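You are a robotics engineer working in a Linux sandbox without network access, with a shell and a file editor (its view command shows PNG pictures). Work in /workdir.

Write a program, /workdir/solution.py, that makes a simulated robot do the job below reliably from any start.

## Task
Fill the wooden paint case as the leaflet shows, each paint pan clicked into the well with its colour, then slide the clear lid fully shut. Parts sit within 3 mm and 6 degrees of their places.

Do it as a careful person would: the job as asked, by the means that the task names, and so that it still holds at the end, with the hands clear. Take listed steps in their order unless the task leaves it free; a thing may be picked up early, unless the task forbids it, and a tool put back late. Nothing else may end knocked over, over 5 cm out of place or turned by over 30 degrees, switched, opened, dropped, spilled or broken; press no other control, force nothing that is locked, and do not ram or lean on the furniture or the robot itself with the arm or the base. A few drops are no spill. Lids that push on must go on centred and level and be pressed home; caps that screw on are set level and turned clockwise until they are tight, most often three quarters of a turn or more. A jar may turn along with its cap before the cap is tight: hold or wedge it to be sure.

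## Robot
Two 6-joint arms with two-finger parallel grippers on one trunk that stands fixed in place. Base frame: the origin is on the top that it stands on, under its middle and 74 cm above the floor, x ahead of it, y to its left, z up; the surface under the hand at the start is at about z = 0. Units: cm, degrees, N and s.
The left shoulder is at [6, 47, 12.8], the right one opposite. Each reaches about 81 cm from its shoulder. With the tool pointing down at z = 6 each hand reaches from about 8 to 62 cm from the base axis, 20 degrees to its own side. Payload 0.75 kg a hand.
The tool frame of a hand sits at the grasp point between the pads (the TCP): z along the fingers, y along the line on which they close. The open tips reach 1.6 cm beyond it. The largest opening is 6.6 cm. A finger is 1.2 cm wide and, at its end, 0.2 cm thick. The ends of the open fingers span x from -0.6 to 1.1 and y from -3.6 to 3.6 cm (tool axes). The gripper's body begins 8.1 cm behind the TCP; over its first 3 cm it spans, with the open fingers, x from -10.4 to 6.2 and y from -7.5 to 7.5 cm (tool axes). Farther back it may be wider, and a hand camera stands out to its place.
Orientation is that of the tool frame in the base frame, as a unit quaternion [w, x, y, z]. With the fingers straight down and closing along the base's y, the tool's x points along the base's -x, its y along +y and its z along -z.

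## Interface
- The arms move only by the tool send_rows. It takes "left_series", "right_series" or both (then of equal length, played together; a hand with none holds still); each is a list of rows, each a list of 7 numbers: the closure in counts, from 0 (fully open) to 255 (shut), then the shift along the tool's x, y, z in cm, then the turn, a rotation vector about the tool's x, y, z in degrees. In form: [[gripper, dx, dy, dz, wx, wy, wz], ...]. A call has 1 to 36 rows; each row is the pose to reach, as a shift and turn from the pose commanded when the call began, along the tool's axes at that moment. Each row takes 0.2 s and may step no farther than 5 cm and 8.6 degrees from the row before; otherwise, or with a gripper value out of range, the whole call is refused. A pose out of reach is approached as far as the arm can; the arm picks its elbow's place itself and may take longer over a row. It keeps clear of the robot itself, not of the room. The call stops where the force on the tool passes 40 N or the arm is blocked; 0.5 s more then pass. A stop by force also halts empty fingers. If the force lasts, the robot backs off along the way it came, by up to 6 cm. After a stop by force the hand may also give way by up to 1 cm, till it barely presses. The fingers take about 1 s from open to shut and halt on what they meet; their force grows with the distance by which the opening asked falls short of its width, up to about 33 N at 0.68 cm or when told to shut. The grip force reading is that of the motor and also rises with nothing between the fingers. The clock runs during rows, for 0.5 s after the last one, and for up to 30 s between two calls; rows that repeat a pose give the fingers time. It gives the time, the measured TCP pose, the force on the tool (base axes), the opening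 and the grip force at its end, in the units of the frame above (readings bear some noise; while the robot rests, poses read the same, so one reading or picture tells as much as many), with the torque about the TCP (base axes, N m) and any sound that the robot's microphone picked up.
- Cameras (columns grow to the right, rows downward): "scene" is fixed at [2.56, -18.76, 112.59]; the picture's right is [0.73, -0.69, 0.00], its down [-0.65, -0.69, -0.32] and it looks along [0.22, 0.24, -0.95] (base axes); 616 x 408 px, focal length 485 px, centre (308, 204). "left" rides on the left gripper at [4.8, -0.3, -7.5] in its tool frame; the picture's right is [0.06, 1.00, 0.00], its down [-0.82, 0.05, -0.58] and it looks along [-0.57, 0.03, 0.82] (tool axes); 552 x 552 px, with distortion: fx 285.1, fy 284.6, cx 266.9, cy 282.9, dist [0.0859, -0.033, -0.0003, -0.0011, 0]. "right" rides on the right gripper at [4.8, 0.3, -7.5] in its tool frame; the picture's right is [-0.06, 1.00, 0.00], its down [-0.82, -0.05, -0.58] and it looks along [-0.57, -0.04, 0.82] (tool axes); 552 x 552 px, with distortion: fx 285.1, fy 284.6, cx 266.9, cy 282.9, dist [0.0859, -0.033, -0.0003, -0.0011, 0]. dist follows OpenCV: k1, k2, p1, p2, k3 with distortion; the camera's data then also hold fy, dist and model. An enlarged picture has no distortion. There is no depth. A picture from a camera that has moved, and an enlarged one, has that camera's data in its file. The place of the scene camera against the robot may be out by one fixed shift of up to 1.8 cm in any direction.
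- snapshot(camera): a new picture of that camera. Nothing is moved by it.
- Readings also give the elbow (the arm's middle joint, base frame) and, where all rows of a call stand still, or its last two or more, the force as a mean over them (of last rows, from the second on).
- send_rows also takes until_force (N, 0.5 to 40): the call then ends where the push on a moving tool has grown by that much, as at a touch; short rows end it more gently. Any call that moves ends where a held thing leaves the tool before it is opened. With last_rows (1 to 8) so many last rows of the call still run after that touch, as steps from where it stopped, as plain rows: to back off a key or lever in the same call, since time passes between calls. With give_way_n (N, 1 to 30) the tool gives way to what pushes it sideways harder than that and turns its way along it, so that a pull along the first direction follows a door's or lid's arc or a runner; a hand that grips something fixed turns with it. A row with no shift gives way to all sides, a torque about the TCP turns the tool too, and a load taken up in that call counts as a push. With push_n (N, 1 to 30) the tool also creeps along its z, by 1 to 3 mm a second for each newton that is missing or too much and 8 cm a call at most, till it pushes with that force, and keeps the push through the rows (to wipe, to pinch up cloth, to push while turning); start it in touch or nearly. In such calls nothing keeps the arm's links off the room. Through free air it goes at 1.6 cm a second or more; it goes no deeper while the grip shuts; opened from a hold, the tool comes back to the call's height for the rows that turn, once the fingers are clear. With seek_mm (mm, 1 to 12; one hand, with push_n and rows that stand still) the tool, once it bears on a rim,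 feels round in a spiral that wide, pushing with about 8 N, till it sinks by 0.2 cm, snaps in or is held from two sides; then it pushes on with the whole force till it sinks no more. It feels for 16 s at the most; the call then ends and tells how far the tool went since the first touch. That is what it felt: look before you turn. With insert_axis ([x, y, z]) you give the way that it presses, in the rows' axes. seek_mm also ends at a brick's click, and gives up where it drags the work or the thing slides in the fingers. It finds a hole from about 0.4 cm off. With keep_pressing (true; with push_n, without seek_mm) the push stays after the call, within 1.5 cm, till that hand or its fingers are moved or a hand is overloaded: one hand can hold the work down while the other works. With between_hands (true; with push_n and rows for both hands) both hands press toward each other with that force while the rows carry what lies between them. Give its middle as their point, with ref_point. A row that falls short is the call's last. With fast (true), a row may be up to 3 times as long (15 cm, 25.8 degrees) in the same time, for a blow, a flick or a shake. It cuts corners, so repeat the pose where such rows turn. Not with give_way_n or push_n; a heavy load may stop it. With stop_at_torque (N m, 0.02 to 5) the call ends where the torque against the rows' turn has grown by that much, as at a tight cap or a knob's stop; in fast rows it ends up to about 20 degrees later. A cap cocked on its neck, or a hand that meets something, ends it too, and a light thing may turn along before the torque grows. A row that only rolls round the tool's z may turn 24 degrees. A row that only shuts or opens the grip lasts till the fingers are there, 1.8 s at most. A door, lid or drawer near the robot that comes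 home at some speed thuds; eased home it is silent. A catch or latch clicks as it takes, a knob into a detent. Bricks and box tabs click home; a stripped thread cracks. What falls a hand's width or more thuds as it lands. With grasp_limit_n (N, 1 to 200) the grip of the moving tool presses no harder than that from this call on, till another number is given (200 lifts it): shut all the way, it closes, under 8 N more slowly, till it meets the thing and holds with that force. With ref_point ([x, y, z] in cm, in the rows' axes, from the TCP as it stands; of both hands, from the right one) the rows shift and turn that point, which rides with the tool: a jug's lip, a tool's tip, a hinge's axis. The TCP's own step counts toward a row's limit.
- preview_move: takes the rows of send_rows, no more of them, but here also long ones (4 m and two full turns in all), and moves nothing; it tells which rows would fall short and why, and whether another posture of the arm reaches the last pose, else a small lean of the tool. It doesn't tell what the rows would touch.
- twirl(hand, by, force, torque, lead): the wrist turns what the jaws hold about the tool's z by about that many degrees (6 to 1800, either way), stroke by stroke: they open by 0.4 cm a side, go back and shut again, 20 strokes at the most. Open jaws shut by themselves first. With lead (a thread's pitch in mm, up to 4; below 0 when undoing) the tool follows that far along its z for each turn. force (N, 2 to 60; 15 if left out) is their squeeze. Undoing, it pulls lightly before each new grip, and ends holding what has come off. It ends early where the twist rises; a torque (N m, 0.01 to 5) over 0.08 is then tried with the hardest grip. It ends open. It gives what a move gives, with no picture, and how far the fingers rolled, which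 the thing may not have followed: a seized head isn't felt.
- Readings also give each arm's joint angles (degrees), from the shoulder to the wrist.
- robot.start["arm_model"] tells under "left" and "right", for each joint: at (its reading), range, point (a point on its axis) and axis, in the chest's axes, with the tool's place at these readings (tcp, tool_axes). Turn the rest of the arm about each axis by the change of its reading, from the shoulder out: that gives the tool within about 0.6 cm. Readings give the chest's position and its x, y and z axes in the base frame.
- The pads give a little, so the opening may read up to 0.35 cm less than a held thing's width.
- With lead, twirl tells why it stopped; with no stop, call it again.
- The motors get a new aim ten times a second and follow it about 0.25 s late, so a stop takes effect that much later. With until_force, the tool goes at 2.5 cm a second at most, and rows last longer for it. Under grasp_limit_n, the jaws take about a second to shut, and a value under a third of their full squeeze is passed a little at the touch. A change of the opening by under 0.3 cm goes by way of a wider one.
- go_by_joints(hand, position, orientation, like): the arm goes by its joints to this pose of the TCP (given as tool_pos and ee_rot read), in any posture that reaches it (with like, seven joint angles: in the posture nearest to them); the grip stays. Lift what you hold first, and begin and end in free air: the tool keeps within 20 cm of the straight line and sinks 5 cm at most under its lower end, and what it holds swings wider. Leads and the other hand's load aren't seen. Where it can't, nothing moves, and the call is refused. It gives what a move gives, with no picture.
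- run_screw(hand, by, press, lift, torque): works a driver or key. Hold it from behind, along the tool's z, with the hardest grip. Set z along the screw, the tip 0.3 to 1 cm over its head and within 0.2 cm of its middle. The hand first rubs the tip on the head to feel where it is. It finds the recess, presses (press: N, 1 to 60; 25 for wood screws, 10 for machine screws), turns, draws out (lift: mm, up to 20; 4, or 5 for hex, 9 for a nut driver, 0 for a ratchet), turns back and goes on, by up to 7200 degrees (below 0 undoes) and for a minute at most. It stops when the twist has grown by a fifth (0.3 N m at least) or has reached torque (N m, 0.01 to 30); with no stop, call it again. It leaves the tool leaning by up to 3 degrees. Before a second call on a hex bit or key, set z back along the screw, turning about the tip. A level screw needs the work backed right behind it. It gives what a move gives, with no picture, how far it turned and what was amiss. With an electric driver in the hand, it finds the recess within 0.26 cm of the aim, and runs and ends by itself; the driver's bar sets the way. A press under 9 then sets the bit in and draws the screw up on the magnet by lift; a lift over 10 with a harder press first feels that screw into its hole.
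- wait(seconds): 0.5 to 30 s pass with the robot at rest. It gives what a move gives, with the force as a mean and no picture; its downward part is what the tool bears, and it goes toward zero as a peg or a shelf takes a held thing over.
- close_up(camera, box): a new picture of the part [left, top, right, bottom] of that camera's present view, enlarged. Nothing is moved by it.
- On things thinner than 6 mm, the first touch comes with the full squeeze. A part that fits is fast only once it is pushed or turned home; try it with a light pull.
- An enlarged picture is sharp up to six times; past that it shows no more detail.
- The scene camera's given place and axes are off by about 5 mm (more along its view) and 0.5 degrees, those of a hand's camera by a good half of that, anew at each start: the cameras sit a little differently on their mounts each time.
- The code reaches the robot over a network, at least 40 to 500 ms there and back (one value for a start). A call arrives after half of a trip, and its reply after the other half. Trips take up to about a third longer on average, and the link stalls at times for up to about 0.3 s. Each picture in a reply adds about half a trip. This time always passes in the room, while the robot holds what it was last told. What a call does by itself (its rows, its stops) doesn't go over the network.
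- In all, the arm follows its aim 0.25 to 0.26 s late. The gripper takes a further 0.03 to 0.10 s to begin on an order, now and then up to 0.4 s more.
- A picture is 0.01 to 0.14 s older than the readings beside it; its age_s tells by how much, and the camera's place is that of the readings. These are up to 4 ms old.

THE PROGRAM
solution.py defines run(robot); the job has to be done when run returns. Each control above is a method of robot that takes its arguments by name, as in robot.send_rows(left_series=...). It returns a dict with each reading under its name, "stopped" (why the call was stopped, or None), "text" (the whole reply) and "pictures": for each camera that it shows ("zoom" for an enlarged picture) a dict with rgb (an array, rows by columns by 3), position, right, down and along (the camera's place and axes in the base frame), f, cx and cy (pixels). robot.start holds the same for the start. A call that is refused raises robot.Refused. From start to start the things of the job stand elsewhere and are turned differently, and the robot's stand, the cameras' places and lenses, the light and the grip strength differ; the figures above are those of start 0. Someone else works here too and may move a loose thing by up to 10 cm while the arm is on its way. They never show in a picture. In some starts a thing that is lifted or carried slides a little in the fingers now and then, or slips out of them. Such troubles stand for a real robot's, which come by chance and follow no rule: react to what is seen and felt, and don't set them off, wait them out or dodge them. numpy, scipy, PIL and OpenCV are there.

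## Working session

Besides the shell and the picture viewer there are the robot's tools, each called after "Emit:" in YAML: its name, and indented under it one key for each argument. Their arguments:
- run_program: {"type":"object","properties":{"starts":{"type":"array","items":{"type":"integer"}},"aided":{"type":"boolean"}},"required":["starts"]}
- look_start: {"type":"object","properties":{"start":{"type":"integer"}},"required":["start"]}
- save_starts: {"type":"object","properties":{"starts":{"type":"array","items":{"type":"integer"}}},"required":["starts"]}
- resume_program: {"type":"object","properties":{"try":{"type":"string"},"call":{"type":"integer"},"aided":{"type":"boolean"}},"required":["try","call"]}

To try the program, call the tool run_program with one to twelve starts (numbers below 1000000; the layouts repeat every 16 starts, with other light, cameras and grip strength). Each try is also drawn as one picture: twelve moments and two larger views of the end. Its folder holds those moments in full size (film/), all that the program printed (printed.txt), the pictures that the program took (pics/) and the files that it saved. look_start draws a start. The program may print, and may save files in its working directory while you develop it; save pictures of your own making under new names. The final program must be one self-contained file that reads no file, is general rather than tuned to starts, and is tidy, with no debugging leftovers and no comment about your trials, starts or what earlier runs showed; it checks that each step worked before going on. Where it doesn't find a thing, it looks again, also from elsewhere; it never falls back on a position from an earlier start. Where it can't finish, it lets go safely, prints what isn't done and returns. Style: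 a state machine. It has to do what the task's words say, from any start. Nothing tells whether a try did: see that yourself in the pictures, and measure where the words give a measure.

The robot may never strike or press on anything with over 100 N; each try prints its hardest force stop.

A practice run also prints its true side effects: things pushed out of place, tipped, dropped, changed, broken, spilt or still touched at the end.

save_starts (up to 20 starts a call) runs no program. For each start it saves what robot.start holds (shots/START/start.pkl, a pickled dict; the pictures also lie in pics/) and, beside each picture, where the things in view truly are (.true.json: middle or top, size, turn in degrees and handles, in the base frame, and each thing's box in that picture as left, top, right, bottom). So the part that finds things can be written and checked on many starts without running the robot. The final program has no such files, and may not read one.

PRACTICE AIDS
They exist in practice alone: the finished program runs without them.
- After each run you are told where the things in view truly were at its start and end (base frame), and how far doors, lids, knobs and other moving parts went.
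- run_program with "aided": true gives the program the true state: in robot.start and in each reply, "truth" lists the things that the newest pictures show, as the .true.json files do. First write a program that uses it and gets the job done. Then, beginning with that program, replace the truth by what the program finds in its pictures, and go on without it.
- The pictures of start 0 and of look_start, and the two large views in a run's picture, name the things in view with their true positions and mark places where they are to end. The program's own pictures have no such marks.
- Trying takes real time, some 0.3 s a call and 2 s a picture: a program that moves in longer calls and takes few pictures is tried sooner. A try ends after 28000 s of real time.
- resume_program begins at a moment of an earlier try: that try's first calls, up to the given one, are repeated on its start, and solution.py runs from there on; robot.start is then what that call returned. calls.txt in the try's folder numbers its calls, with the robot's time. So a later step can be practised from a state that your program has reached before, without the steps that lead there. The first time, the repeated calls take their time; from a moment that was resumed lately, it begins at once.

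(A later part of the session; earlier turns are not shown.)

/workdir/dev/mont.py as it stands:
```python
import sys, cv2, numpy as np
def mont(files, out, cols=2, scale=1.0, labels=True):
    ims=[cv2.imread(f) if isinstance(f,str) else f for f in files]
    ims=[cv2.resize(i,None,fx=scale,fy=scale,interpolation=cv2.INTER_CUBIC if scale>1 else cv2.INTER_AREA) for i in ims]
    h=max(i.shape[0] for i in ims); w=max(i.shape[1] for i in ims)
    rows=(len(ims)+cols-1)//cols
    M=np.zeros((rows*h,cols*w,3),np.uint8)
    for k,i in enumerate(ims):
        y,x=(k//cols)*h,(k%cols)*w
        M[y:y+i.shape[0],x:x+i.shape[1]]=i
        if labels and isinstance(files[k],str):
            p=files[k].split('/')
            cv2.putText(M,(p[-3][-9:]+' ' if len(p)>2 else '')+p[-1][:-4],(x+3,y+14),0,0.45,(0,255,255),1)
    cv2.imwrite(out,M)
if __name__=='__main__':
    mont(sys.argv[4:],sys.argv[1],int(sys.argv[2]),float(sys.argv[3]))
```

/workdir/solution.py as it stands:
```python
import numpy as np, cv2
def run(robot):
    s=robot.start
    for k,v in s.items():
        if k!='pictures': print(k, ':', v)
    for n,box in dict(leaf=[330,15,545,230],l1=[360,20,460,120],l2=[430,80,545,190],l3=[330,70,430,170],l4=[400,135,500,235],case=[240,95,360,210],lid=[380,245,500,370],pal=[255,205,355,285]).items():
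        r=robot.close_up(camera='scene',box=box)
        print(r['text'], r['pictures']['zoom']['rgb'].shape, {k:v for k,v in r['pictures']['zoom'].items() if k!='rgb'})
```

View /workdir/tmp/a.png

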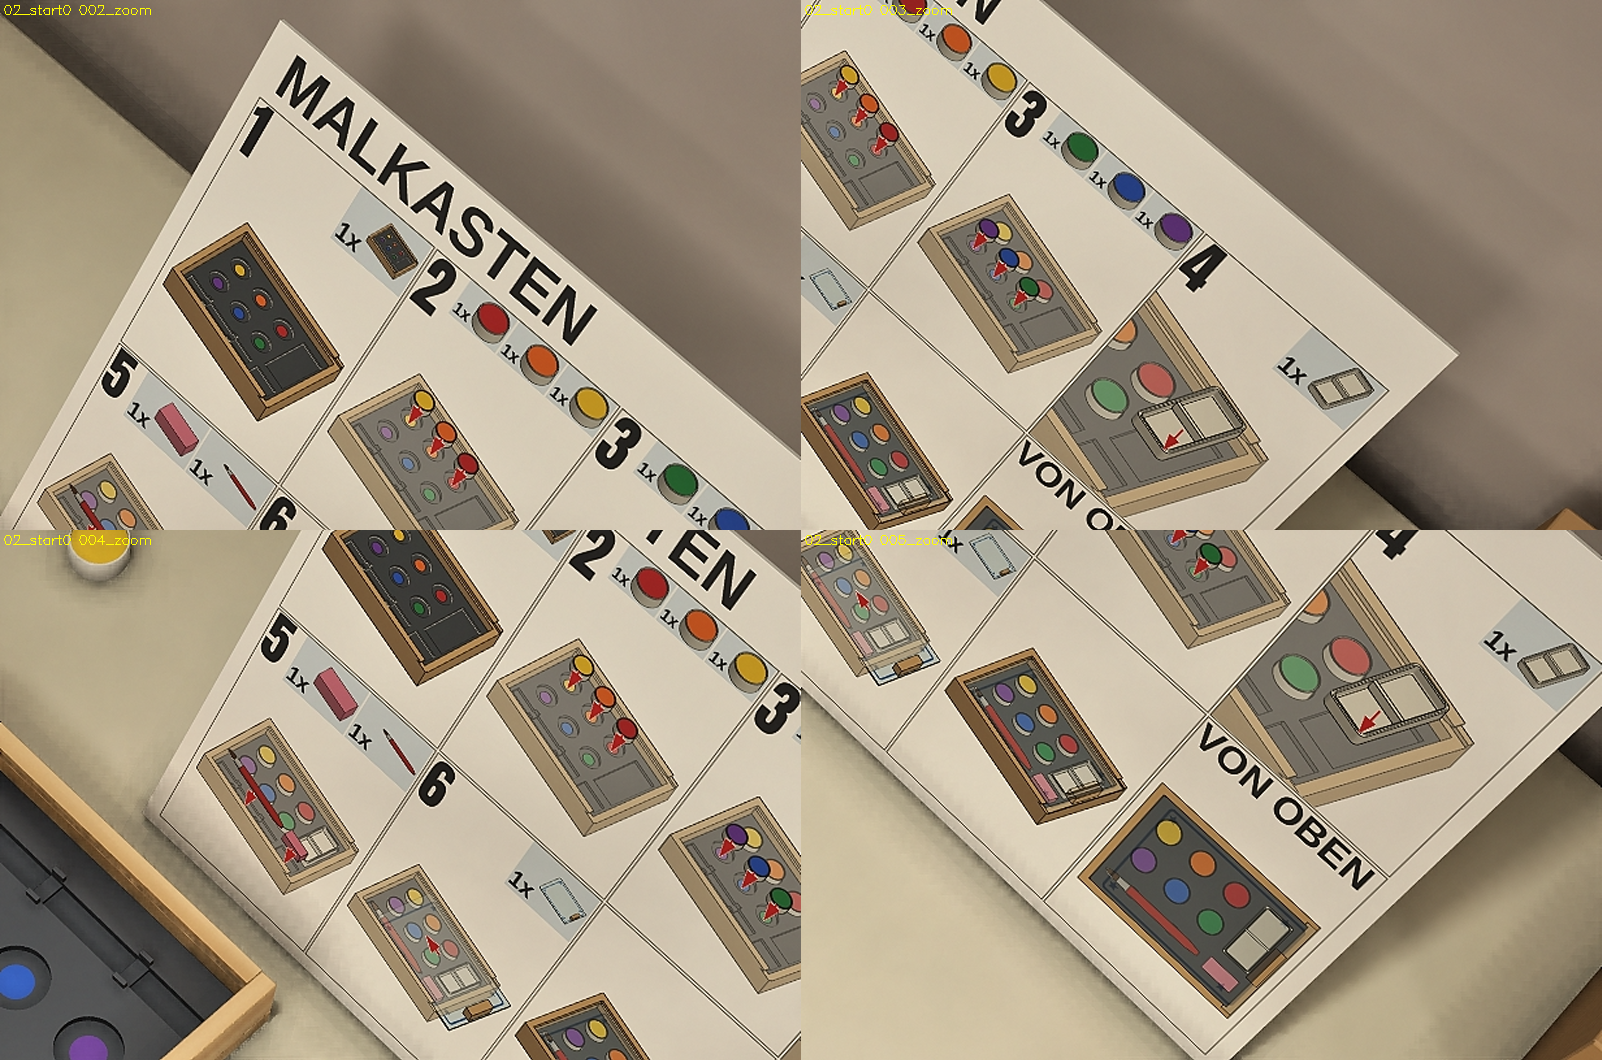

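View /workdir/tmp/b.png

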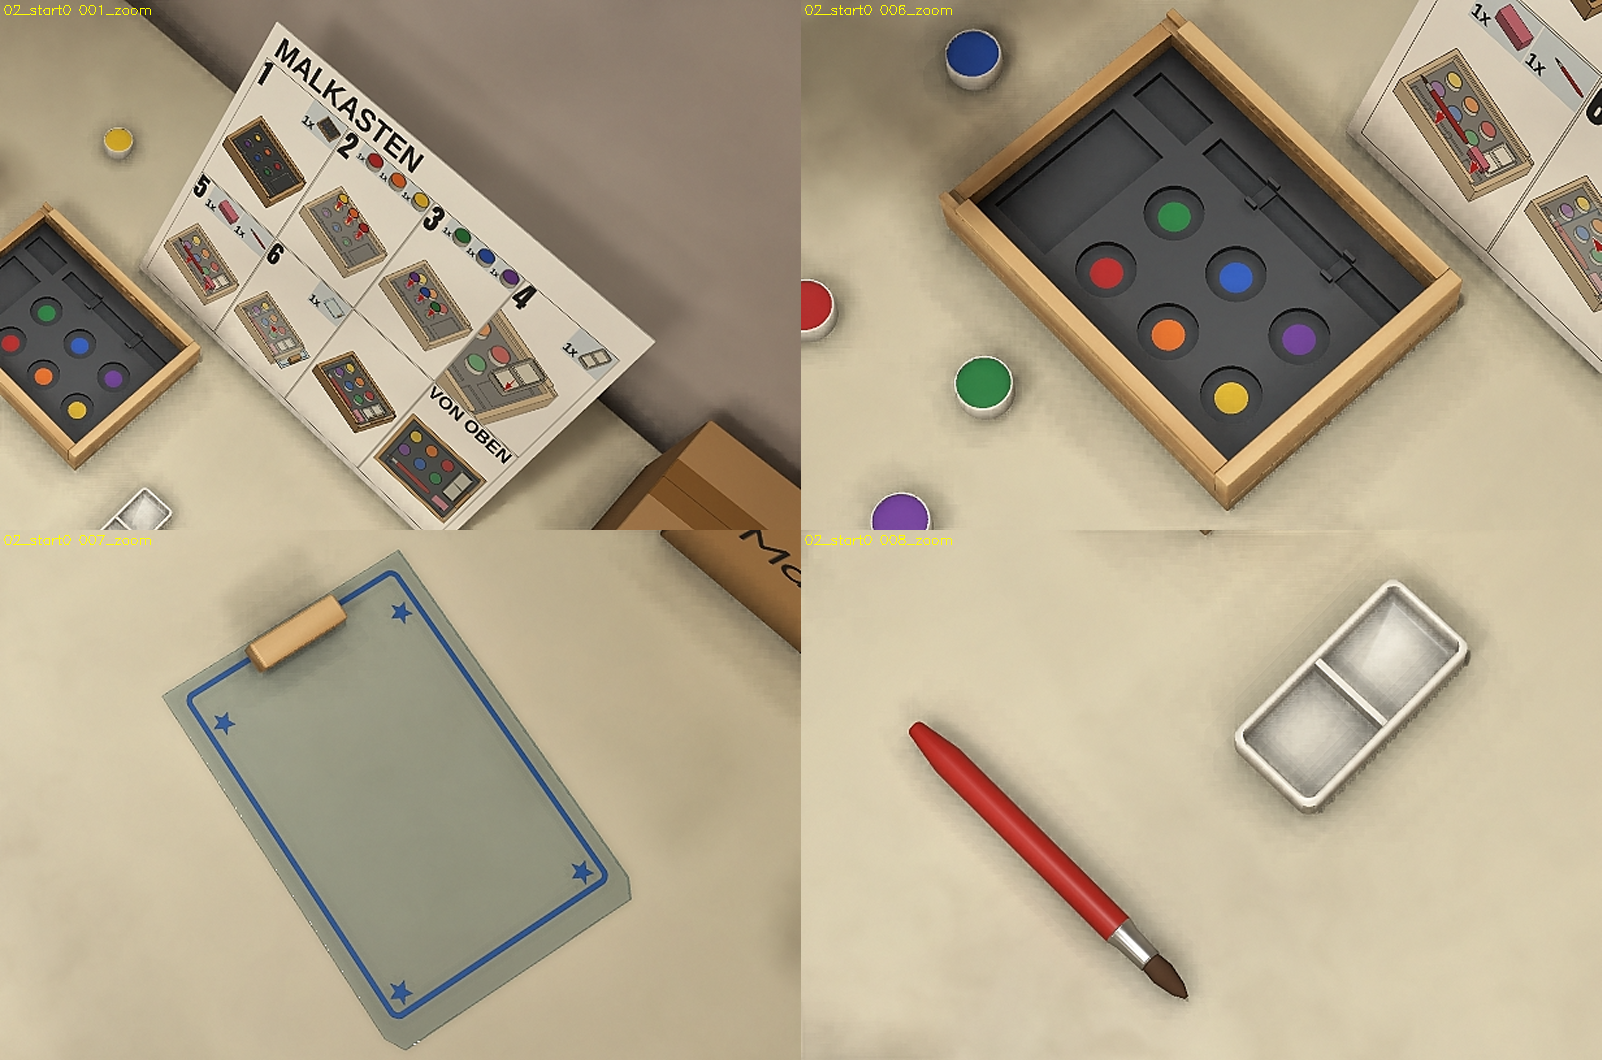

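```bash
cd /workdir; python3 dev/mont.py tmp/a.png 3 1 shots/{0..8}/pics/000_scene.png;  python3 dev/mont.py tmp/b.png 3 1 shots/{9..15}/pics/000_scene.png; python3 - <<'E'
import json,pickle
for s in range(16):
    d=pickle.load(open(f'shots/{s}/start.pkl','rb'))
    T={}
    for c in ['scene','left','right']:
        for t in json.load(open(f'shots/{s}/pics/000_{c}.true.json'))['things']:
            T[t['name']+str(t['centre'])]=t
    print(s, d['left_tool_pos'], d['right_tool_pos'], d['chest position'], d['pictures']['scene']['position'], d['pictures']['scene']['along'], d['pictures']['scene']['f'])
    print('   ', '; '.join(f"{t['name'].replace('paint ','')} {t['centre']} {t['yaw']:.0f}"+(f" {t['size']}" if 'pan' not in t['name'] or 'red' in t['name'] else '') for t in T.values()))
E
```

```text
0 [26.27, 32.65, 34.98] [39.53, -47.0, 20.33] [0.02, -0.0, 12.79] [  2.56 -18.76 112.59] [ 0.2231  0.2351 -0.946 ] 484.8
    wooden case [37.6, 20.8, 2.2] 89 [23.0, 17.2, 4.3]; mixing palette [28.3, 1.2, 0.8] 92 [4.0, 8.6, 1.5]; brush [16.3, 4.4, 0.6] 91 [14.0, 1.2, 1.2]; eraser [11.9, -12.7, 0.8] -67 [4.2, 2.0, 1.5]; clear sliding lid [34.1, -29.5, 1.1] 77 [21.9, 16.0, 2.1]; yellow pan [58.4, 33.3, 0.8] 155; orange pan [17.4, 40.8, 0.8] 179; red pan [20.2, 33.6, 0.8] 61 [3.2, 3.2, 1.5]; purple pan [15.8, 20.7, 0.8] -42; blue pan [37.2, 38.9, 0.8] -159; green pan [24.2, 23.5, 0.8] -110; taped stock carton [63.5, -40.0, 6.5] -88 [20.0, 15.0, 13.0]; taped stock carton [63.5, -75.0, 5.5] -92 [20.0, 15.0, 11.0]
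1 [39.22, 25.41, 21.95] [35.0, -4.62, 21.83] [0.0, -0.01, 12.79] [ -71.09 -139.91   55.33] [ 0.5861  0.7738 -0.2403] 560.5
    wooden case [36.3, -0.8, 2.2] -5 [23.0, 17.2, 4.3]; mixing palette [11.4, -22.6, 0.8] 45 [4.0, 8.6, 1.5]; brush [17.8, 6.7, 0.6] -95 [14.0, 1.2, 1.2]; eraser [18.8, -9.4, 0.8] 165 [4.2, 2.0, 1.5]; clear sliding lid [34.9, -31.1, 1.1] -137 [21.9, 16.0, 2.1]; yellow pan [34.1, 19.9, 0.8] 162; orange pan [31.5, 26.3, 0.8] -87; red pan [25.4, 14.4, 0.8] -68 [3.2, 3.2, 1.5]; purple pan [42.0, 37.2, 0.8] -133; blue pan [11.1, 0.8, 0.8] -8; green pan [16.2, 17.7, 0.8] -113; leaflet [60.8, 2.5, 13.3] -92 [42.0, 19.3, 26.5]
2 [31.66, 34.53, 25.8] [39.51, -46.92, 20.31] [0.01, -0.0, 12.8] [-24.87 -80.59  45.37] [ 0.5128  0.8019 -0.3065] 472.1
    wooden case [34.1, 9.2, 2.2] 95 [23.0, 17.2, 4.3]; mixing palette [15.4, -15.6, 0.8] 177 [4.0, 8.6, 1.5]; brush [15.7, 20.2, 0.6] -70 [14.0, 1.2, 1.2]; eraser [7.3, -11.7, 0.8] -4 [4.2, 2.0, 1.5]; clear sliding lid [34.1, -22.0, 1.1] -95 [21.9, 16.0, 2.1]; yellow pan [39.4, 32.0, 0.8] 88; red pan [24.3, 31.9, 0.8] -126 [3.2, 3.2, 1.5]; purple pan [36.5, 26.2, 0.8] -110; blue pan [19.3, 39.4, 0.8] -99; green pan [45.4, 25.3, 0.8] 59; taped stock carton [63.5, -40.0, 6.5] -88 [20.0, 15.0, 13.0]; taped stock carton [63.5, -75.0, 5.5] -92 [20.0, 15.0, 11.0]; leaflet [60.7, 9.4, 13.3] -92 [42.0, 19.3, 26.5]
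3 [31.64, 15.77, 28.38] [28.46, -4.97, 21.77] [0.0, -0.02, 12.79] [-60.85 -98.5   59.53] [ 0.6561  0.6705 -0.3465] 560.5
    wooden case [31.3, 3.3, 2.2] -92 [23.0, 17.2, 4.3]; mixing palette [15.0, -20.0, 0.8] -3 [4.0, 8.6, 1.5]; brush [15.4, -6.6, 0.6] -106 [14.0, 1.2, 1.2]; eraser [4.8, -23.3, 0.8] -25 [4.2, 2.0, 1.5]; clear sliding lid [24.1, -39.0, 1.1] 73 [21.9, 16.0, 2.1]; orange pan [28.4, 30.0, 0.8] 22; red pan [24.0, 23.3, 0.8] 43 [3.2, 3.2, 1.5]; purple pan [35.2, 24.0, 0.8] 63; blue pan [8.7, -5.6, 0.8] 33; green pan [13.2, 12.4, 0.8] 166; leaflet [56.2, 2.2, 13.3] -89 [42.0, 19.3, 26.5]
4 [31.79, 15.2, 21.85] [33.9, -9.78, 21.79] [-0.0, 0.03, 12.79] [12.16 80.93 44.77] [ 0.1338 -0.8858 -0.4444] 560.5
    wooden case [34.0, 4.0, 2.2] -90 [23.0, 17.2, 4.3]; mixing palette [19.7, -28.6, 0.8] -32 [4.0, 8.6, 1.5]; brush [38.6, -13.4, 0.6] -165 [14.0, 1.2, 1.2]; eraser [25.1, -12.7, 0.8] 171 [4.2, 2.0, 1.5]; clear sliding lid [38.3, -38.9, 1.1] 113 [21.9, 16.0, 2.1]; yellow pan [22.0, 20.3, 0.8] -151; orange pan [30.6, 29.0, 0.8] 108; red pan [21.9, -3.7, 0.8] -70 [3.2, 3.2, 1.5]; purple pan [17.7, 4.7, 0.8] -128; blue pan [41.9, 26.1, 0.8] 13; green pan [34.3, 21.9, 0.8] -78; leaflet [61.1, 4.0, 13.3] -90 [42.0, 19.3, 26.5]
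5 [38.17, 29.95, 26.11] [33.78, -10.19, 24.26] [-0.0, 0.01, 12.81] [-37.87 -72.1   41.49] [ 0.6293  0.7271 -0.2743] 542.1
    wooden case [34.0, 4.0, 2.2] -90 [23.0, 17.2, 4.3]; mixing palette [25.1, -13.0, 0.8] -109 [4.0, 8.6, 1.5]; brush [22.2, 1.2, 0.6] -97 [14.0, 1.2, 1.2]; eraser [44.2, -13.1, 0.8] -82 [4.2, 2.0, 1.5]; clear sliding lid [27.0, -31.1, 1.1] 84 [21.9, 16.0, 2.1]; yellow pan [20.7, 25.4, 0.8] 18; orange pan [14.8, 25.5, 0.8] -154; red pan [47.0, 6.9, 0.8] 103 [3.2, 3.2, 1.5]; purple pan [16.8, 2.0, 0.8] -50; green pan [49.8, 32.4, 0.8] -38; leaflet [60.6, 3.9, 13.3] -91 [42.0, 19.3, 26.5]
6 [31.92, 15.06, 21.85] [34.35, -8.04, 21.74] [0.01, -0.01, 12.79] [-26.74 -82.86  40.02] [ 0.4685  0.8307 -0.3008] 498.9
    wooden case [37.6, 5.3, 2.2] -99 [23.0, 17.2, 4.3]; mixing palette [9.5, -24.7, 0.8] 69 [4.0, 8.6, 1.5]; brush [21.1, -15.6, 0.6] -79 [14.0, 1.2, 1.2]; eraser [14.7, 5.4, 0.8] 99 [4.2, 2.0, 1.5]; clear sliding lid [35.3, -26.9, 1.1] -100 [21.9, 16.0, 2.1]; yellow pan [26.3, 35.9, 0.8] 132; orange pan [16.7, 27.6, 0.8] 74; red pan [31.1, 23.2, 0.8] -62 [3.2, 3.2, 1.5]; purple pan [3.0, 20.4, 0.8] 4; blue pan [10.5, 19.9, 0.8] -158; green pan [20.9, 7.2, 0.8] 175; leaflet [61.2, 6.9, 13.3] -89 [42.0, 19.3, 26.5]
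7 [30.89, 17.28, 26.8] [34.02, -9.07, 21.74] [0.0, 0.02, 12.8] [-69.64 -81.57  62.6 ] [ 0.6838  0.6065 -0.4057] 560.5
    wooden case [24.0, 4.0, 2.2] -90 [23.0, 17.2, 4.3]; mixing palette [-1.0, -22.0, 0.8] 11 [4.0, 8.6, 1.5]; brush [8.4, -10.8, 0.6] -78 [14.0, 1.2, 1.2]; eraser [1.5, -31.7, 0.8] -7 [4.2, 2.0, 1.5]; clear sliding lid [25.3, -25.3, 1.1] -83 [21.9, 16.0, 2.1]; yellow pan [11.6, 2.7, 0.8] 32; orange pan [37.3, 15.1, 0.8] -83; red pan [28.6, 32.0, 0.8] 147 [3.2, 3.2, 1.5]; purple pan [34.1, 22.4, 0.8] -63; blue pan [37.1, -4.8, 0.8] 93; green pan [19.5, 22.8, 0.8] 103; leaflet [51.3, 3.8, 13.3] -89 [42.0, 19.3, 26.5]; taped stock carton [53.5, -45.0, 6.5] -88 [20.0, 15.0, 13.0]
8 [39.53, 35.26, 27.38] [28.83, -1.54, 21.69] [-0.02, 0.0, 12.81] [ -84.66 -177.18   83.46] [ 0.489   0.8099 -0.3239] 560.5
    wooden case [33.8, 3.2, 2.2] -78 [23.0, 17.2, 4.3]; mixing palette [12.8, -7.1, 0.8] 24 [4.0, 8.6, 1.5]; brush [13.5, 17.8, 0.6] 86 [14.0, 1.2, 1.2]; eraser [8.1, -24.3, 0.8] 6 [4.2, 2.0, 1.5]; clear sliding lid [28.7, -28.3, 1.1] -164 [21.9, 16.0, 2.1]; yellow pan [24.4, 32.2, 0.8] -56; orange pan [43.2, 24.2, 0.8] 110; red pan [31.3, 38.8, 0.8] 81 [3.2, 3.2, 1.5]; purple pan [13.3, 6.2, 0.8] -122; blue pan [8.1, 27.1, 0.8] -66; green pan [36.2, 29.6, 0.8] 45; leaflet [59.8, -1.1, 13.3] -94 [42.0, 19.3, 26.5]
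9 [38.6, 38.63, 27.8] [34.71, -6.28, 21.71] [-0.0, 0.01, 12.82] [ 8.78 84.43 50.11] [ 0.1083 -0.8723 -0.4768] 559.7
    wooden case [36.9, 3.0, 2.2] -101 [23.0, 17.2, 4.3]; mixing palette [19.0, 5.0, 0.8] -97 [4.0, 8.6, 1.5]; brush [11.6, 17.7, 0.6] 94 [14.0, 1.2, 1.2]; eraser [13.7, -1.9, 0.8] 66 [4.2, 2.0, 1.5]; clear sliding lid [29.9, -33.0, 1.1] 168 [21.9, 16.0, 2.1]; yellow pan [28.8, 24.0, 0.8] 64; orange pan [45.3, 22.1, 0.8] -89; red pan [21.6, 12.5, 0.8] -5 [3.2, 3.2, 1.5]; purple pan [35.4, 26.7, 0.8] -3; blue pan [22.9, 24.6, 0.8] 94; green pan [37.2, 34.0, 0.8] -32; leaflet [60.6, 3.0, 13.3] -93 [42.0, 19.3, 26.5]
10 [31.2, 27.86, 26.47] [28.23, -6.25, 26.95] [0.0, 0.01, 12.79] [  7.45  -5.98 110.2 ] [ 0.165   0.0286 -0.9859] 479.0
    wooden case [35.3, 0.5, 2.2] -92 [23.0, 17.2, 4.3]; mixing palette [11.7, -5.0, 0.8] -127 [4.0, 8.6, 1.5]; brush [22.8, 22.8, 0.6] -9 [14.0, 1.2, 1.2]; eraser [20.3, -22.7, 0.8] -148 [4.2, 2.0, 1.5]; clear sliding lid [38.3, -26.3, 1.1] -111 [21.9, 16.0, 2.1]; yellow pan [18.8, 28.5, 0.8] 95; orange pan [14.8, 12.5, 0.8] 4; red pan [36.5, 18.7, 0.8] 43 [3.2, 3.2, 1.5]; purple pan [34.1, 25.7, 0.8] 64; blue pan [40.4, 32.2, 0.8] 10; green pan [45.0, 19.7, 0.8] 121; leaflet [60.7, 10.6, 13.3] -89 [42.0, 19.3, 26.5]
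11 [35.23, 26.98, 24.96] [35.07, -4.15, 21.71] [0.0, -0.01, 12.79] [-49.38  58.47  45.9 ] [ 0.7272 -0.6025 -0.3288] 560.5
    wooden case [36.3, 5.0, 2.2] -89 [23.0, 17.2, 4.3]; mixing palette [23.3, 4.8, 0.8] 7 [4.0, 8.6, 1.5]; brush [13.5, -4.8, 0.6] 93 [14.0, 1.2, 1.2]; clear sliding lid [32.8, -25.0, 1.1] -129 [21.9, 16.0, 2.1]; yellow pan [21.0, 32.0, 0.8] -89; orange pan [4.7, 10.5, 0.8] -91; red pan [48.4, 21.4, 0.8] -18 [3.2, 3.2, 1.5]; purple pan [41.1, 23.0, 0.8] -135; blue pan [19.4, 19.7, 0.8] -166; green pan [21.7, 26.9, 0.8] -166; leaflet [60.6, -4.6, 13.3] -89 [42.0, 19.3, 26.5]
12 [31.37, 16.25, 24.13] [32.28, -14.16, 21.83] [0.02, -0.01, 12.8] [  1.02   1.14 108.84] [ 0.1841  0.003  -0.9829] 463.8
    wooden case [34.0, 4.0, 2.2] -90 [23.0, 17.2, 4.3]; mixing palette [4.8, -14.8, 0.8] 141 [4.0, 8.6, 1.5]; brush [23.0, -6.0, 0.6] -91 [14.0, 1.2, 1.2]; eraser [17.3, -7.3, 0.8] 34 [4.2, 2.0, 1.5]; clear sliding lid [40.8, -25.5, 1.1] -87 [21.9, 16.0, 2.1]; yellow pan [31.4, 32.7, 0.8] -44; orange pan [13.2, 9.2, 0.8] -142; red pan [30.8, 25.8, 0.8] -38 [3.2, 3.2, 1.5]; purple pan [17.6, 3.5, 0.8] 100; blue pan [46.6, 4.2, 0.8] -146; green pan [22.4, 21.3, 0.8] 124; leaflet [61.2, 5.2, 13.3] -91 [42.0, 19.3, 26.5]
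13 [28.31, 21.28, 31.98] [35.05, -3.93, 21.78] [0.01, -0.01, 12.8] [ -48.39 -108.46   50.05] [ 0.5447  0.7975 -0.2595] 560.5
    wooden case [30.8, 10.9, 2.2] -4 [23.0, 17.2, 4.3]; mixing palette [7.0, -12.9, 0.8] 99 [4.0, 8.6, 1.5]; brush [10.5, 13.1, 0.6] 27 [14.0, 1.2, 1.2]; eraser [9.2, -1.2, 0.8] 98 [4.2, 2.0, 1.5]; clear sliding lid [30.0, -30.5, 1.1] 161 [21.9, 16.0, 2.1]; yellow pan [22.5, 42.9, 0.8] -47; orange pan [31.3, 37.9, 0.8] -150; red pan [18.8, 30.8, 0.8] 76 [3.2, 3.2, 1.5]; purple pan [22.5, -7.3, 0.8] 109; green pan [37.4, 31.8, 0.8] 20; leaflet [55.5, 6.2, 13.3] -86 [42.0, 19.3, 26.5]; taped stock carton [58.5, -40.0, 6.5] -88 [20.0, 15.0, 13.0]
14 [33.9, 9.63, 21.76] [32.05, -14.66, 21.91] [-0.01, 0.0, 12.81] [-35.37  64.32  46.46] [ 0.5776 -0.7371 -0.3508] 560.5
    wooden case [37.1, -5.6, 2.2] -75 [23.0, 17.2, 4.3]; mixing palette [22.9, -36.9, 0.8] 93 [4.0, 8.6, 1.5]; brush [18.9, -9.3, 0.6] -98 [14.0, 1.2, 1.2]; eraser [16.2, -24.3, 0.8] -20 [4.2, 2.0, 1.5]; clear sliding lid [40.0, -32.6, 1.1] -91 [21.9, 16.0, 2.1]; yellow pan [6.8, 13.5, 0.8] -74; orange pan [17.4, 10.9, 0.8] 129; red pan [29.9, 21.0, 0.8] 36 [3.2, 3.2, 1.5]; purple pan [12.9, -7.8, 0.8] -143; blue pan [37.5, 15.3, 0.8] 153; green pan [38.0, 29.7, 0.8] -133; leaflet [60.2, -4.7, 13.3] -91 [42.0, 19.3, 26.5]
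15 [28.6, 20.83, 28.67] [28.86, -1.38, 21.69] [0.0, -0.0, 12.8] [-42.33 -55.15  34.42] [ 0.708   0.6568 -0.2594] 560.5
    wooden case [33.7, 4.0, 2.2] -91 [23.0, 17.2, 4.3]; mixing palette [18.8, -25.0, 0.8] -160 [4.0, 8.6, 1.5]; brush [20.9, 7.2, 0.6] -86 [14.0, 1.2, 1.2]; eraser [9.3, -5.8, 0.8] 43 [4.2, 2.0, 1.5]; clear sliding lid [36.6, -22.2, 1.1] -94 [21.9, 16.0, 2.1]; yellow pan [34.9, 23.7, 0.8] 134; orange pan [24.4, 24.4, 0.8] -150; red pan [41.1, 25.9, 0.8] -42 [3.2, 3.2, 1.5]; purple pan [48.2, 32.5, 0.8] 148; blue pan [25.1, 40.6, 0.8] -178; green pan [13.0, 8.3, 0.8] 101; leaflet [59.4, -2.0, 13.3] -93 [42.0, 19.3, 26.5]
```

View /workdir/tmp/a.png

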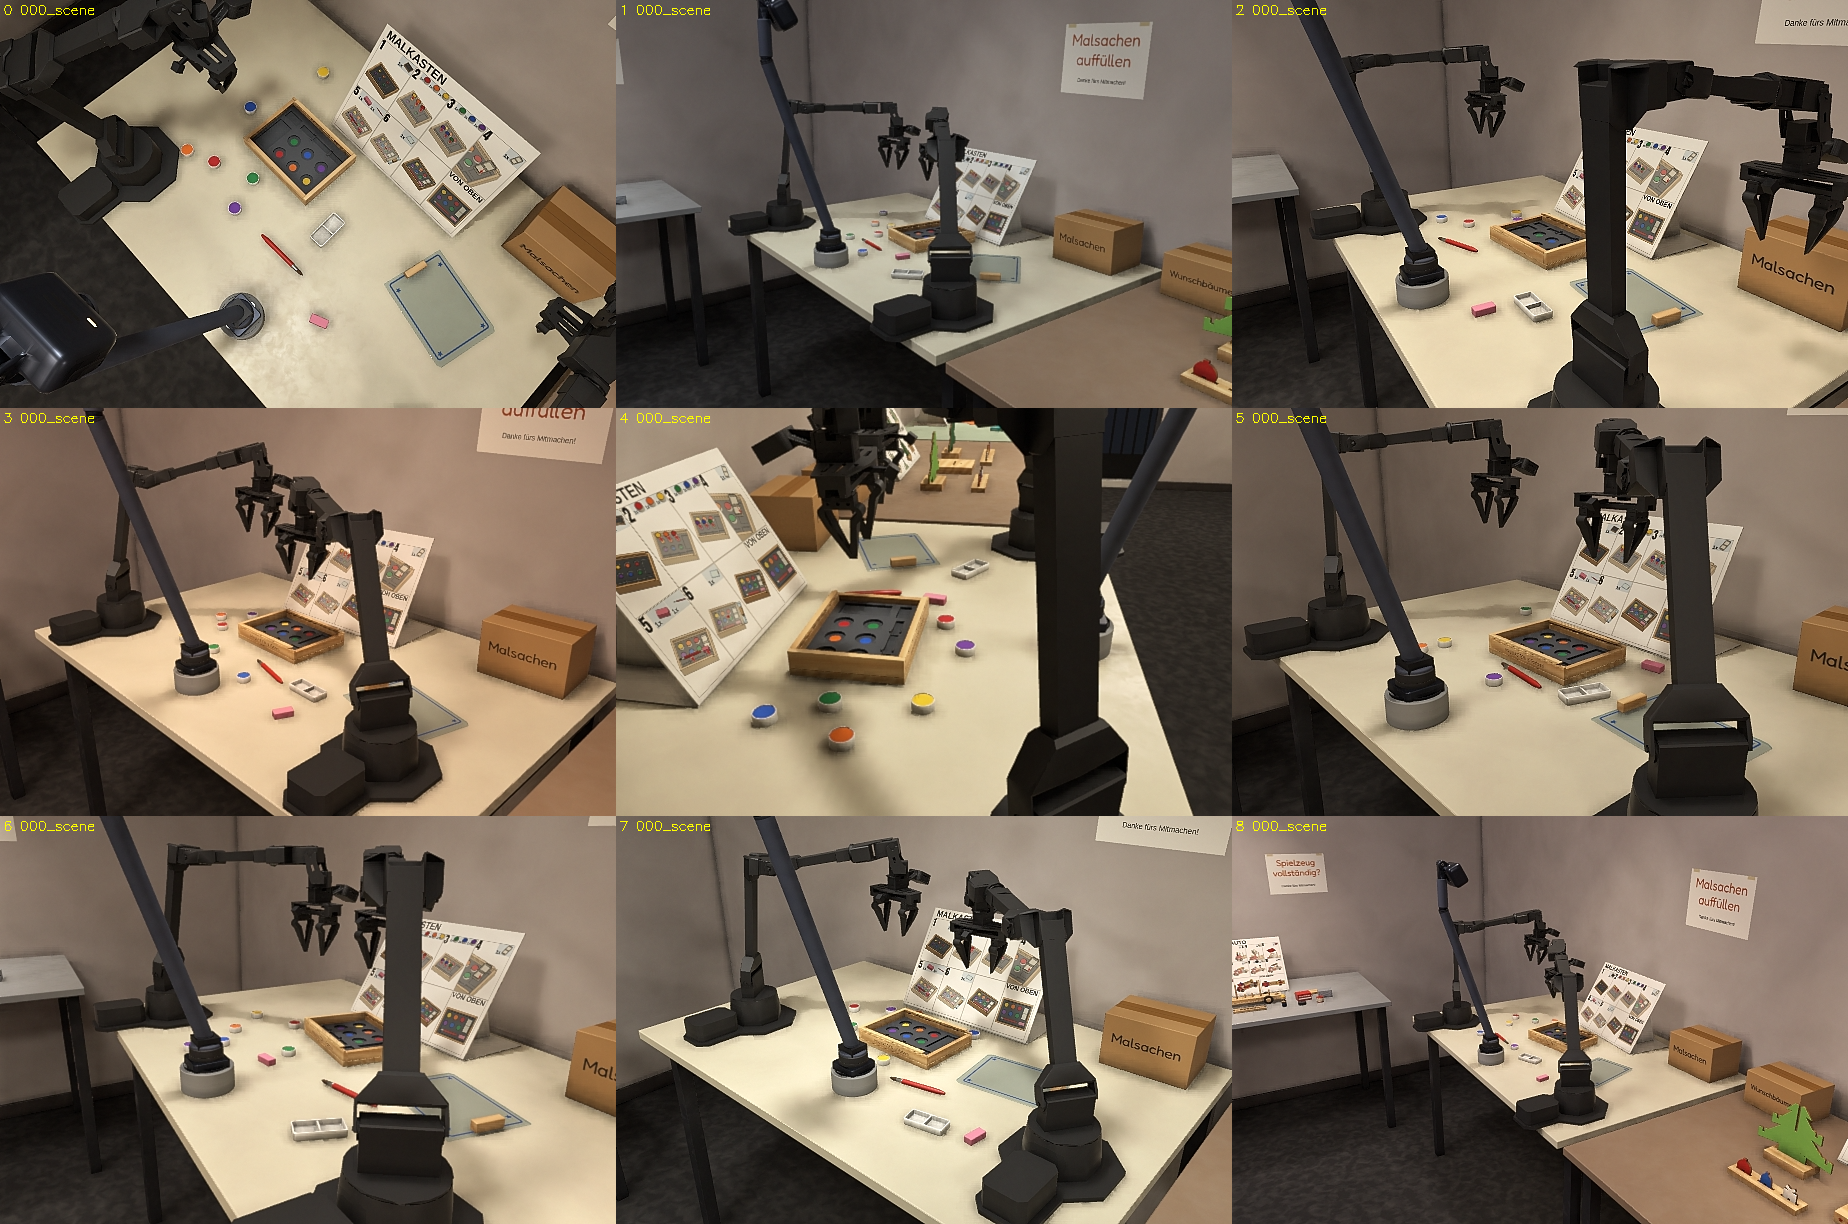

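View /workdir/tmp/b.png

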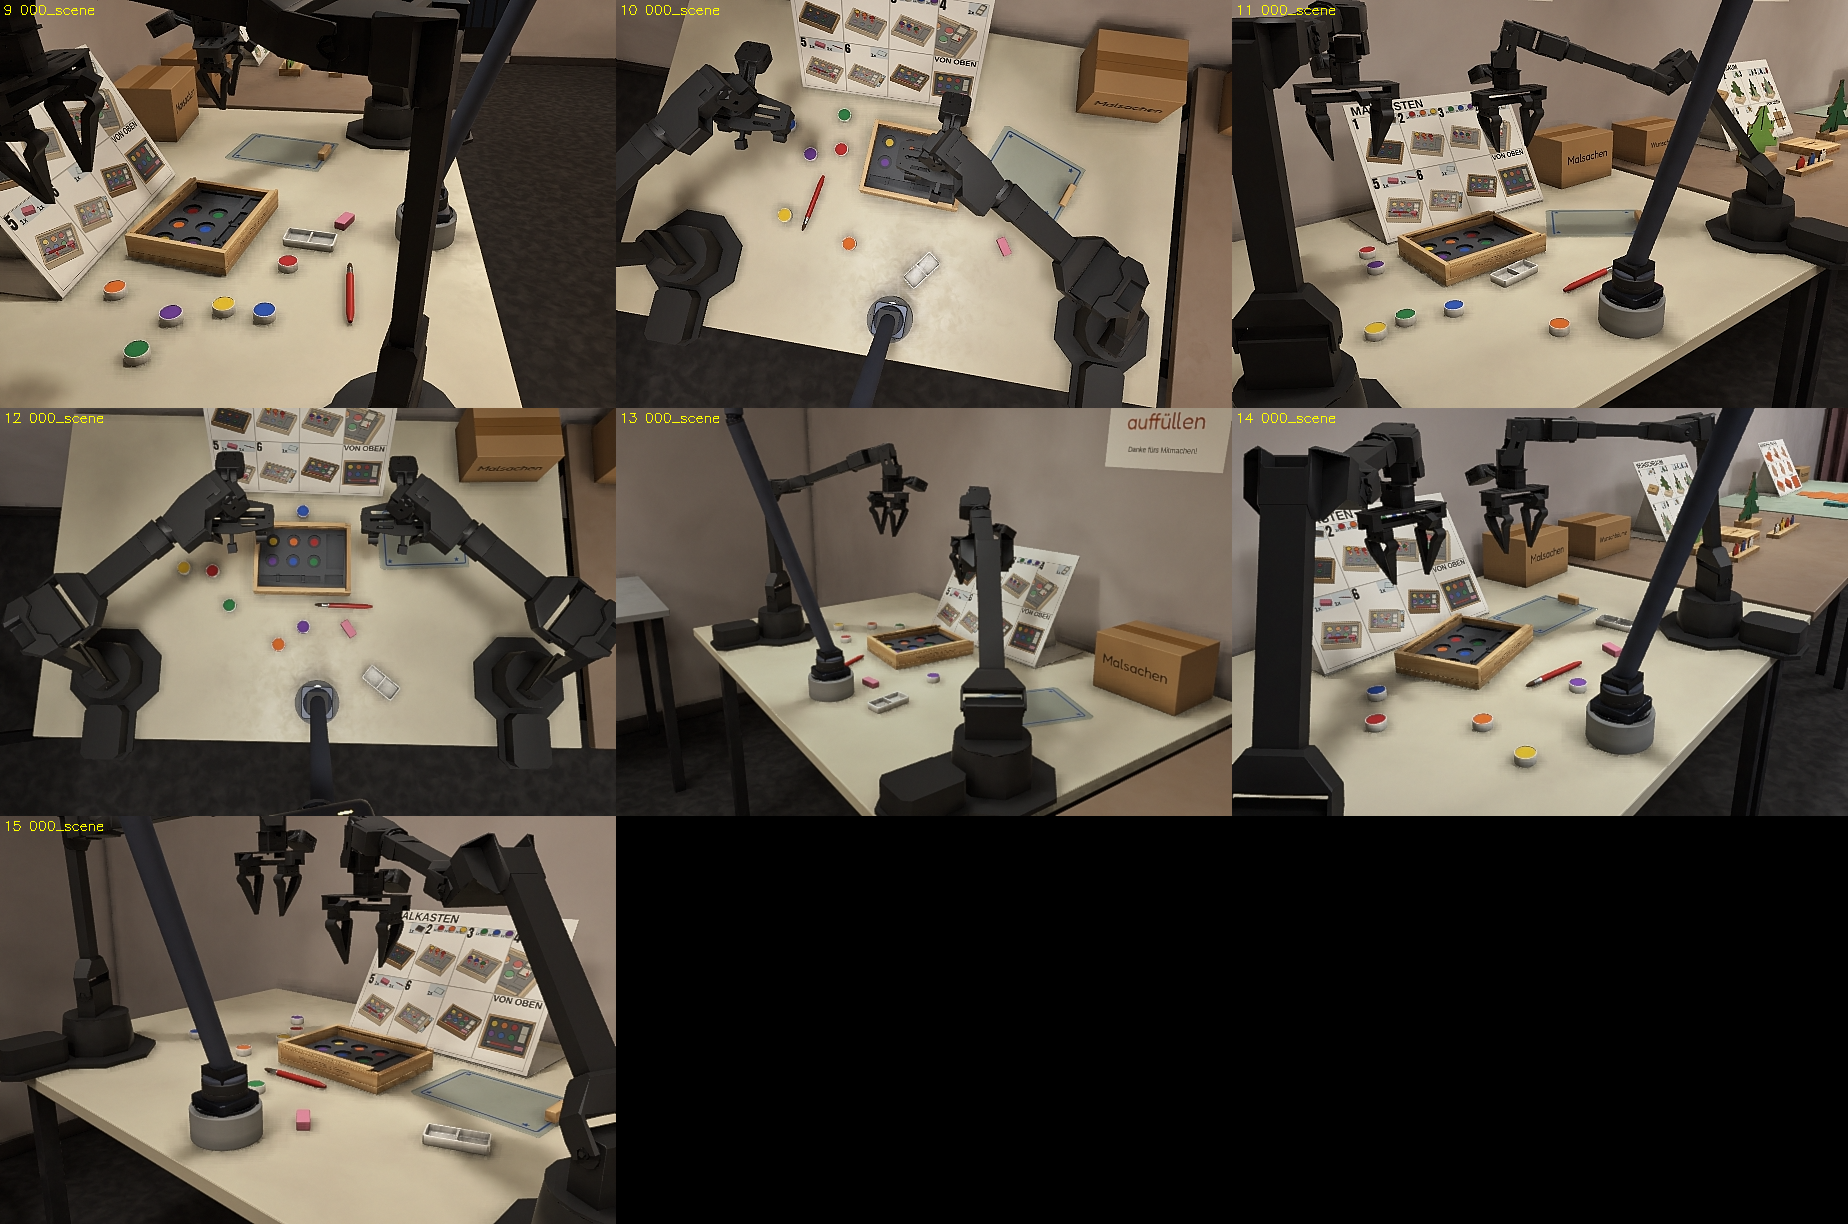

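```bash
cd /workdir
cat > dev/ex0.py <<'E'
import numpy as np, cv2, pickle, time
from scipy.spatial.transform import Rotation as Rot
def pose(R,p):
    T=np.eye(4); T[:3,:3]=R; T[:3,3]=p; return T
def rv(v): return Rot.from_rotvec(np.radians(v)).as_matrix()
def rvec(R): return np.degrees(Rot.from_matrix(R).as_rotvec())
DOWN=np.diag([-1.,1,-1])
def down(p,yaw=0,pitch=0):
    return pose(rv([0,0,yaw])@rv([0,-pitch,0])@DOWN,p)
inv=np.linalg.inv
class Arm:
    def __init__(s,robot,side):
        s.robot=robot; s.side=side; s.r=robot.start; s.grip=0; s.cmd=s.T().copy()
    def T(s):
        q=s.r[s.side+'_ee_rot']
        return pose(Rot.from_quat([*q[1:],q[0]]).as_matrix(),s.r[s.side+'_tool_pos'])
    def go(s,T,grip=None,step=3,ang=7,hold=1,**kw):
        if grip is not None: s.grip=grip
        D=inv(s.cmd)@T; w=rvec(D[:3,:3])
        n=int(max(1,np.ceil(np.linalg.norm(D[:3,3])/step),np.ceil(np.linalg.norm(w)/ang)))
        if n+hold>36:
            s.go(s.cmd@pose(rv(w/2),D[:3,3]/2),None,step,ang,0,**kw); return s.go(T,None,step,ang,hold,**kw)
        rows=[[s.grip,*(D[:3,3]*k/n),*(w*k/n)] for k in list(range(1,n+1))+[n]*hold]
        t=time.time()
        s.r=s.robot.send_rows(**{s.side+'_series':[[float(x) for x in r] for r in rows]},**kw)
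        s.cmd=T.copy()
        M=s.T()
        print(s.side,'rows',len(rows),'real %.1f'%(time.time()-t),'t',s.r['time_s'],'cmd',T[:3,3].round(2),'err',(M[:3,3]-T[:3,3]).round(2),rvec(M[:3,:3]@T[:3,:3].T).round(2),'F',s.r[s.side+'_ft_force'],'w',s.r[s.side+'_width'],s.r['stopped'],list(s.r['pictures']))
        return s.r
E
cat dev/ex0.py > solution.py; cat >> solution.py <<'E'
def run(robot):
    L=Arm(robot,'left'); R=Arm(robot,'right')
    log=[]
    def snap(a,box=None):
        t=time.time()
        r=robot.snapshot(camera=a.side) if box is None else robot.close_up(camera=a.side,box=box)
        print('snap %.1f'%(time.time()-t), r['text'][:300], list(r))
        log.append((a.side,a.T(),a.r[a.side+'_joint angles'],r['pictures']))
    r=L.go(down([25,35,25],-30)); print(r['text'], list(r))
    print(robot.preview_move(left_series=[[0,0,0,0,0,0,0],[0,-60,0,0,0,0,0]]))
    R.go(down([22,2,16],0,-15)); snap(R); snap(R,[100,0,450,350])
    R.go(down([24,2,14],90,-20)); snap(R); snap(R,[100,0,450,350])
    R.go(down([24,-12,8],90,20)); snap(R); snap(R,[100,50,450,400])
    R.go(down([24,-14,6],90,40)); snap(R); snap(R,[30,100,280,350]); snap(R,[250,100,500,350])
    R.go(down([24,-8,12],90,0))
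    R.go(down([20,-6,8],0,0)); snap(R); snap(R,[130,100,380,350])
    R.go(down([18,6,8],0,0)); snap(R); snap(R,[130,50,380,300])
    R.go(down([24,6,10],180-25,0)); snap(R); snap(R,[130,50,380,300])
    R.go(down([25,-14,10],0,0)); snap(R)
    R.go(down([25,-34,8],0,0)); snap(R)
    R.go(down([25,-34,25],0,-30)); snap(R)
    pickle.dump(log,open('log.pkl','wb'))
E
```

```text
(no output)
```

Emit:
run_program:
  starts: [7]

```text
start 7: the program ran to its end; ended at 35 s after 31 calls; force stops 0; side effects: none; picture: runs/003_start7/film.png
truly, at the start (base frame, cm): wooden paint case middle [24.0, 4.0, 2.2], turned -90.0 degrees; mixing palette middle [-1.0, -22.0, 0.8], turned 11.0 degrees; paint brush middle [8.4, -10.8, 0.6], turned -78.0 degrees; eraser middle [1.5, -31.7, 0.8], turned -7.0 degrees; clear sliding lid middle [25.3, -25.3, 1.1], turned -83.0 degrees; yellow paint pan middle [11.6, 2.7, 0.8], turned 32.0 degrees; orange paint pan middle [37.3, 15.1, 0.8], turned -83.0 degrees; red paint pan middle [28.6, 32.0, 0.8], turned 147.0 degrees; purple paint pan middle [34.1, 22.4, 0.8], turned -63.0 degrees; blue paint pan middle [37.1, -4.8, 0.8], turned 93.0 degrees; green paint pan middle [19.5, 22.8, 0.8], turned 103.0 degrees; leaflet middle [51.3, 3.8, 13.3], turned -89.0 degrees; taped stock carton middle [53.5, -45.0, 6.5], turned -88.0 degrees
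truly, at the end (base frame, cm): wooden paint case middle [24.0, 4.0, 2.2], turned -90.0 degrees; mixing palette middle [-1.0, -22.0, 0.8], turned 11.0 degrees; paint brush middle [8.4, -10.8, 0.6], turned -78.0 degrees; eraser middle [1.5, -31.7, 0.8], turned -7.0 degrees; clear sliding lid middle [25.3, -25.3, 1.1], turned -83.0 degrees; yellow paint pan middle [11.6, 2.7, 0.8], turned 32.0 degrees; orange paint pan middle [37.3, 15.1, 0.8], turned -83.0 degrees; red paint pan middle [28.6, 32.0, 0.8], turned 147.0 degrees; purple paint pan middle [34.1, 22.4, 0.8], turned -63.0 degrees; blue paint pan middle [37.1, -4.8, 0.8], turned 93.0 degrees; green paint pan middle [19.5, 22.8, 0.8], turned 103.0 degrees; leaflet middle [51.3, 3.8, 13.3], turned -89.0 degrees
mes; it has an f, cx and cy of its own', 'pictures']
right rows 7 real 1.1 t 9.2 cmd [ 24. -12.   8.] err [-12.29   6.1   -0.05] [  2.03  -3.17 -55.35] F [-0.6, 13.4, -1.7] w 6.6 None []
snap 0.8 taken ['stopped', 'text', 'taken', 'pictures']
snap 0.6 1.62 times; it has an f, cx and cy of its own ['stopped', 'text', '1.62 times; it has an f, cx and cy of its own', 'pictures']
right rows 4 real 0.6 t 10.9 cmd [ 24. -14.   6.] err [-13.88   7.11   1.02] [  3.1   -2.38 -55.61] F [0.7, 2.2, 4.9] w 6.6 None []
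snap 0.7 taken ['stopped', 'text', 'taken', 'pictures']
snap 0.7 2.25 times; it has an f, cx and cy of its own ['stopped', 'text', '2.25 times; it has an f, cx and cy of its own', 'pictures']
snap 0.7 2.25 times; it has an f, cx and cy of its own ['stopped', 'text', '2.25 times; it has an f, cx and cy of its own', 'pictures']
right rows 7 real 1.0 t 13.4 cmd [24. -8. 12.] err [-9.31  3.85  0.8 ] [  2.7   -3.03 -55.54] F [-1.9, -13.2, -3.4] w 6.6 None []
right rows 14 real 1.6 t 16.8 cmd [20. -6.  8.] err [-5.47  6.3   0.83] [  2.38  -2.86 -55.16] F [-2.6, -14.3, 0.4] w 6.6 None []
snap 1.0 taken ['stopped', 'text', 'taken', 'pictures']
snap 0.6 2.25 times; it has an f, cx and cy of its own ['stopped', 'text', '2.25 times; it has an f, cx and cy of its own', 'pictures']
right rows 6 real 0.8 t 19.0 cmd [18.  6.  8.] err [5.11 3.01 1.77] [  2.5   -3.1  -55.31] F [-6.4, -20.2, -3.5] w 6.6 None []
snap 0.9 taken ['stopped', 'text', 'taken', 'pictures']
snap 0.6 2.24 times; it has an f, cx and cy of its own ['stopped', 'text', '2.24 times; it has an f, cx and cy of its own', 'pictures']
right rows 24 real 2.2 t 24.7 cmd [24.  6. 10.] err [ 2.15 -1.74  0.28] [  1.06  -2.92 -55.33] F [9.7, 26.9, 2.8] w 6.6 None []
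snap 1.1 taken ['stopped', 'text', 'taken', 'pictures']
snap 0.7 2.24 times; it has an f, cx and cy of its own ['stopped', 'text', '2.24 times; it has an f, cx and cy of its own', 'pictures']
right rows 24 real 2.3 t 30.5 cmd [ 25. -14.  10.] err [-14.45   6.02  -0.06] [  1.79  -3.22 -55.16] F [1.2, 13.6, 0.8] w 6.6 None []
snap 1.2 taken ['stopped', 'text', 'taken', 'pictures']
right rows 8 real 1.2 t 32.9 cmd [ 25. -34.   8.] err [-30.73  14.81  -1.09] [  2.5   -3.58 -55.21] F [-4.4, 11.3, 0.5] w 6.6 None []
snap 0.9 taken ['stopped', 'text', 'taken', 'pictures']
right rows 7 real 0.9 t 35.0 cmd [ 25. -34.  25.] err [-31.97  14.01  -1.42] [  2.34  -4.09 -55.28] F [-1.6, 1.1, -5.8] w 6.6 None []
snap 0.9 taken ['stopped', 'text', 'taken', 'pictures']
```

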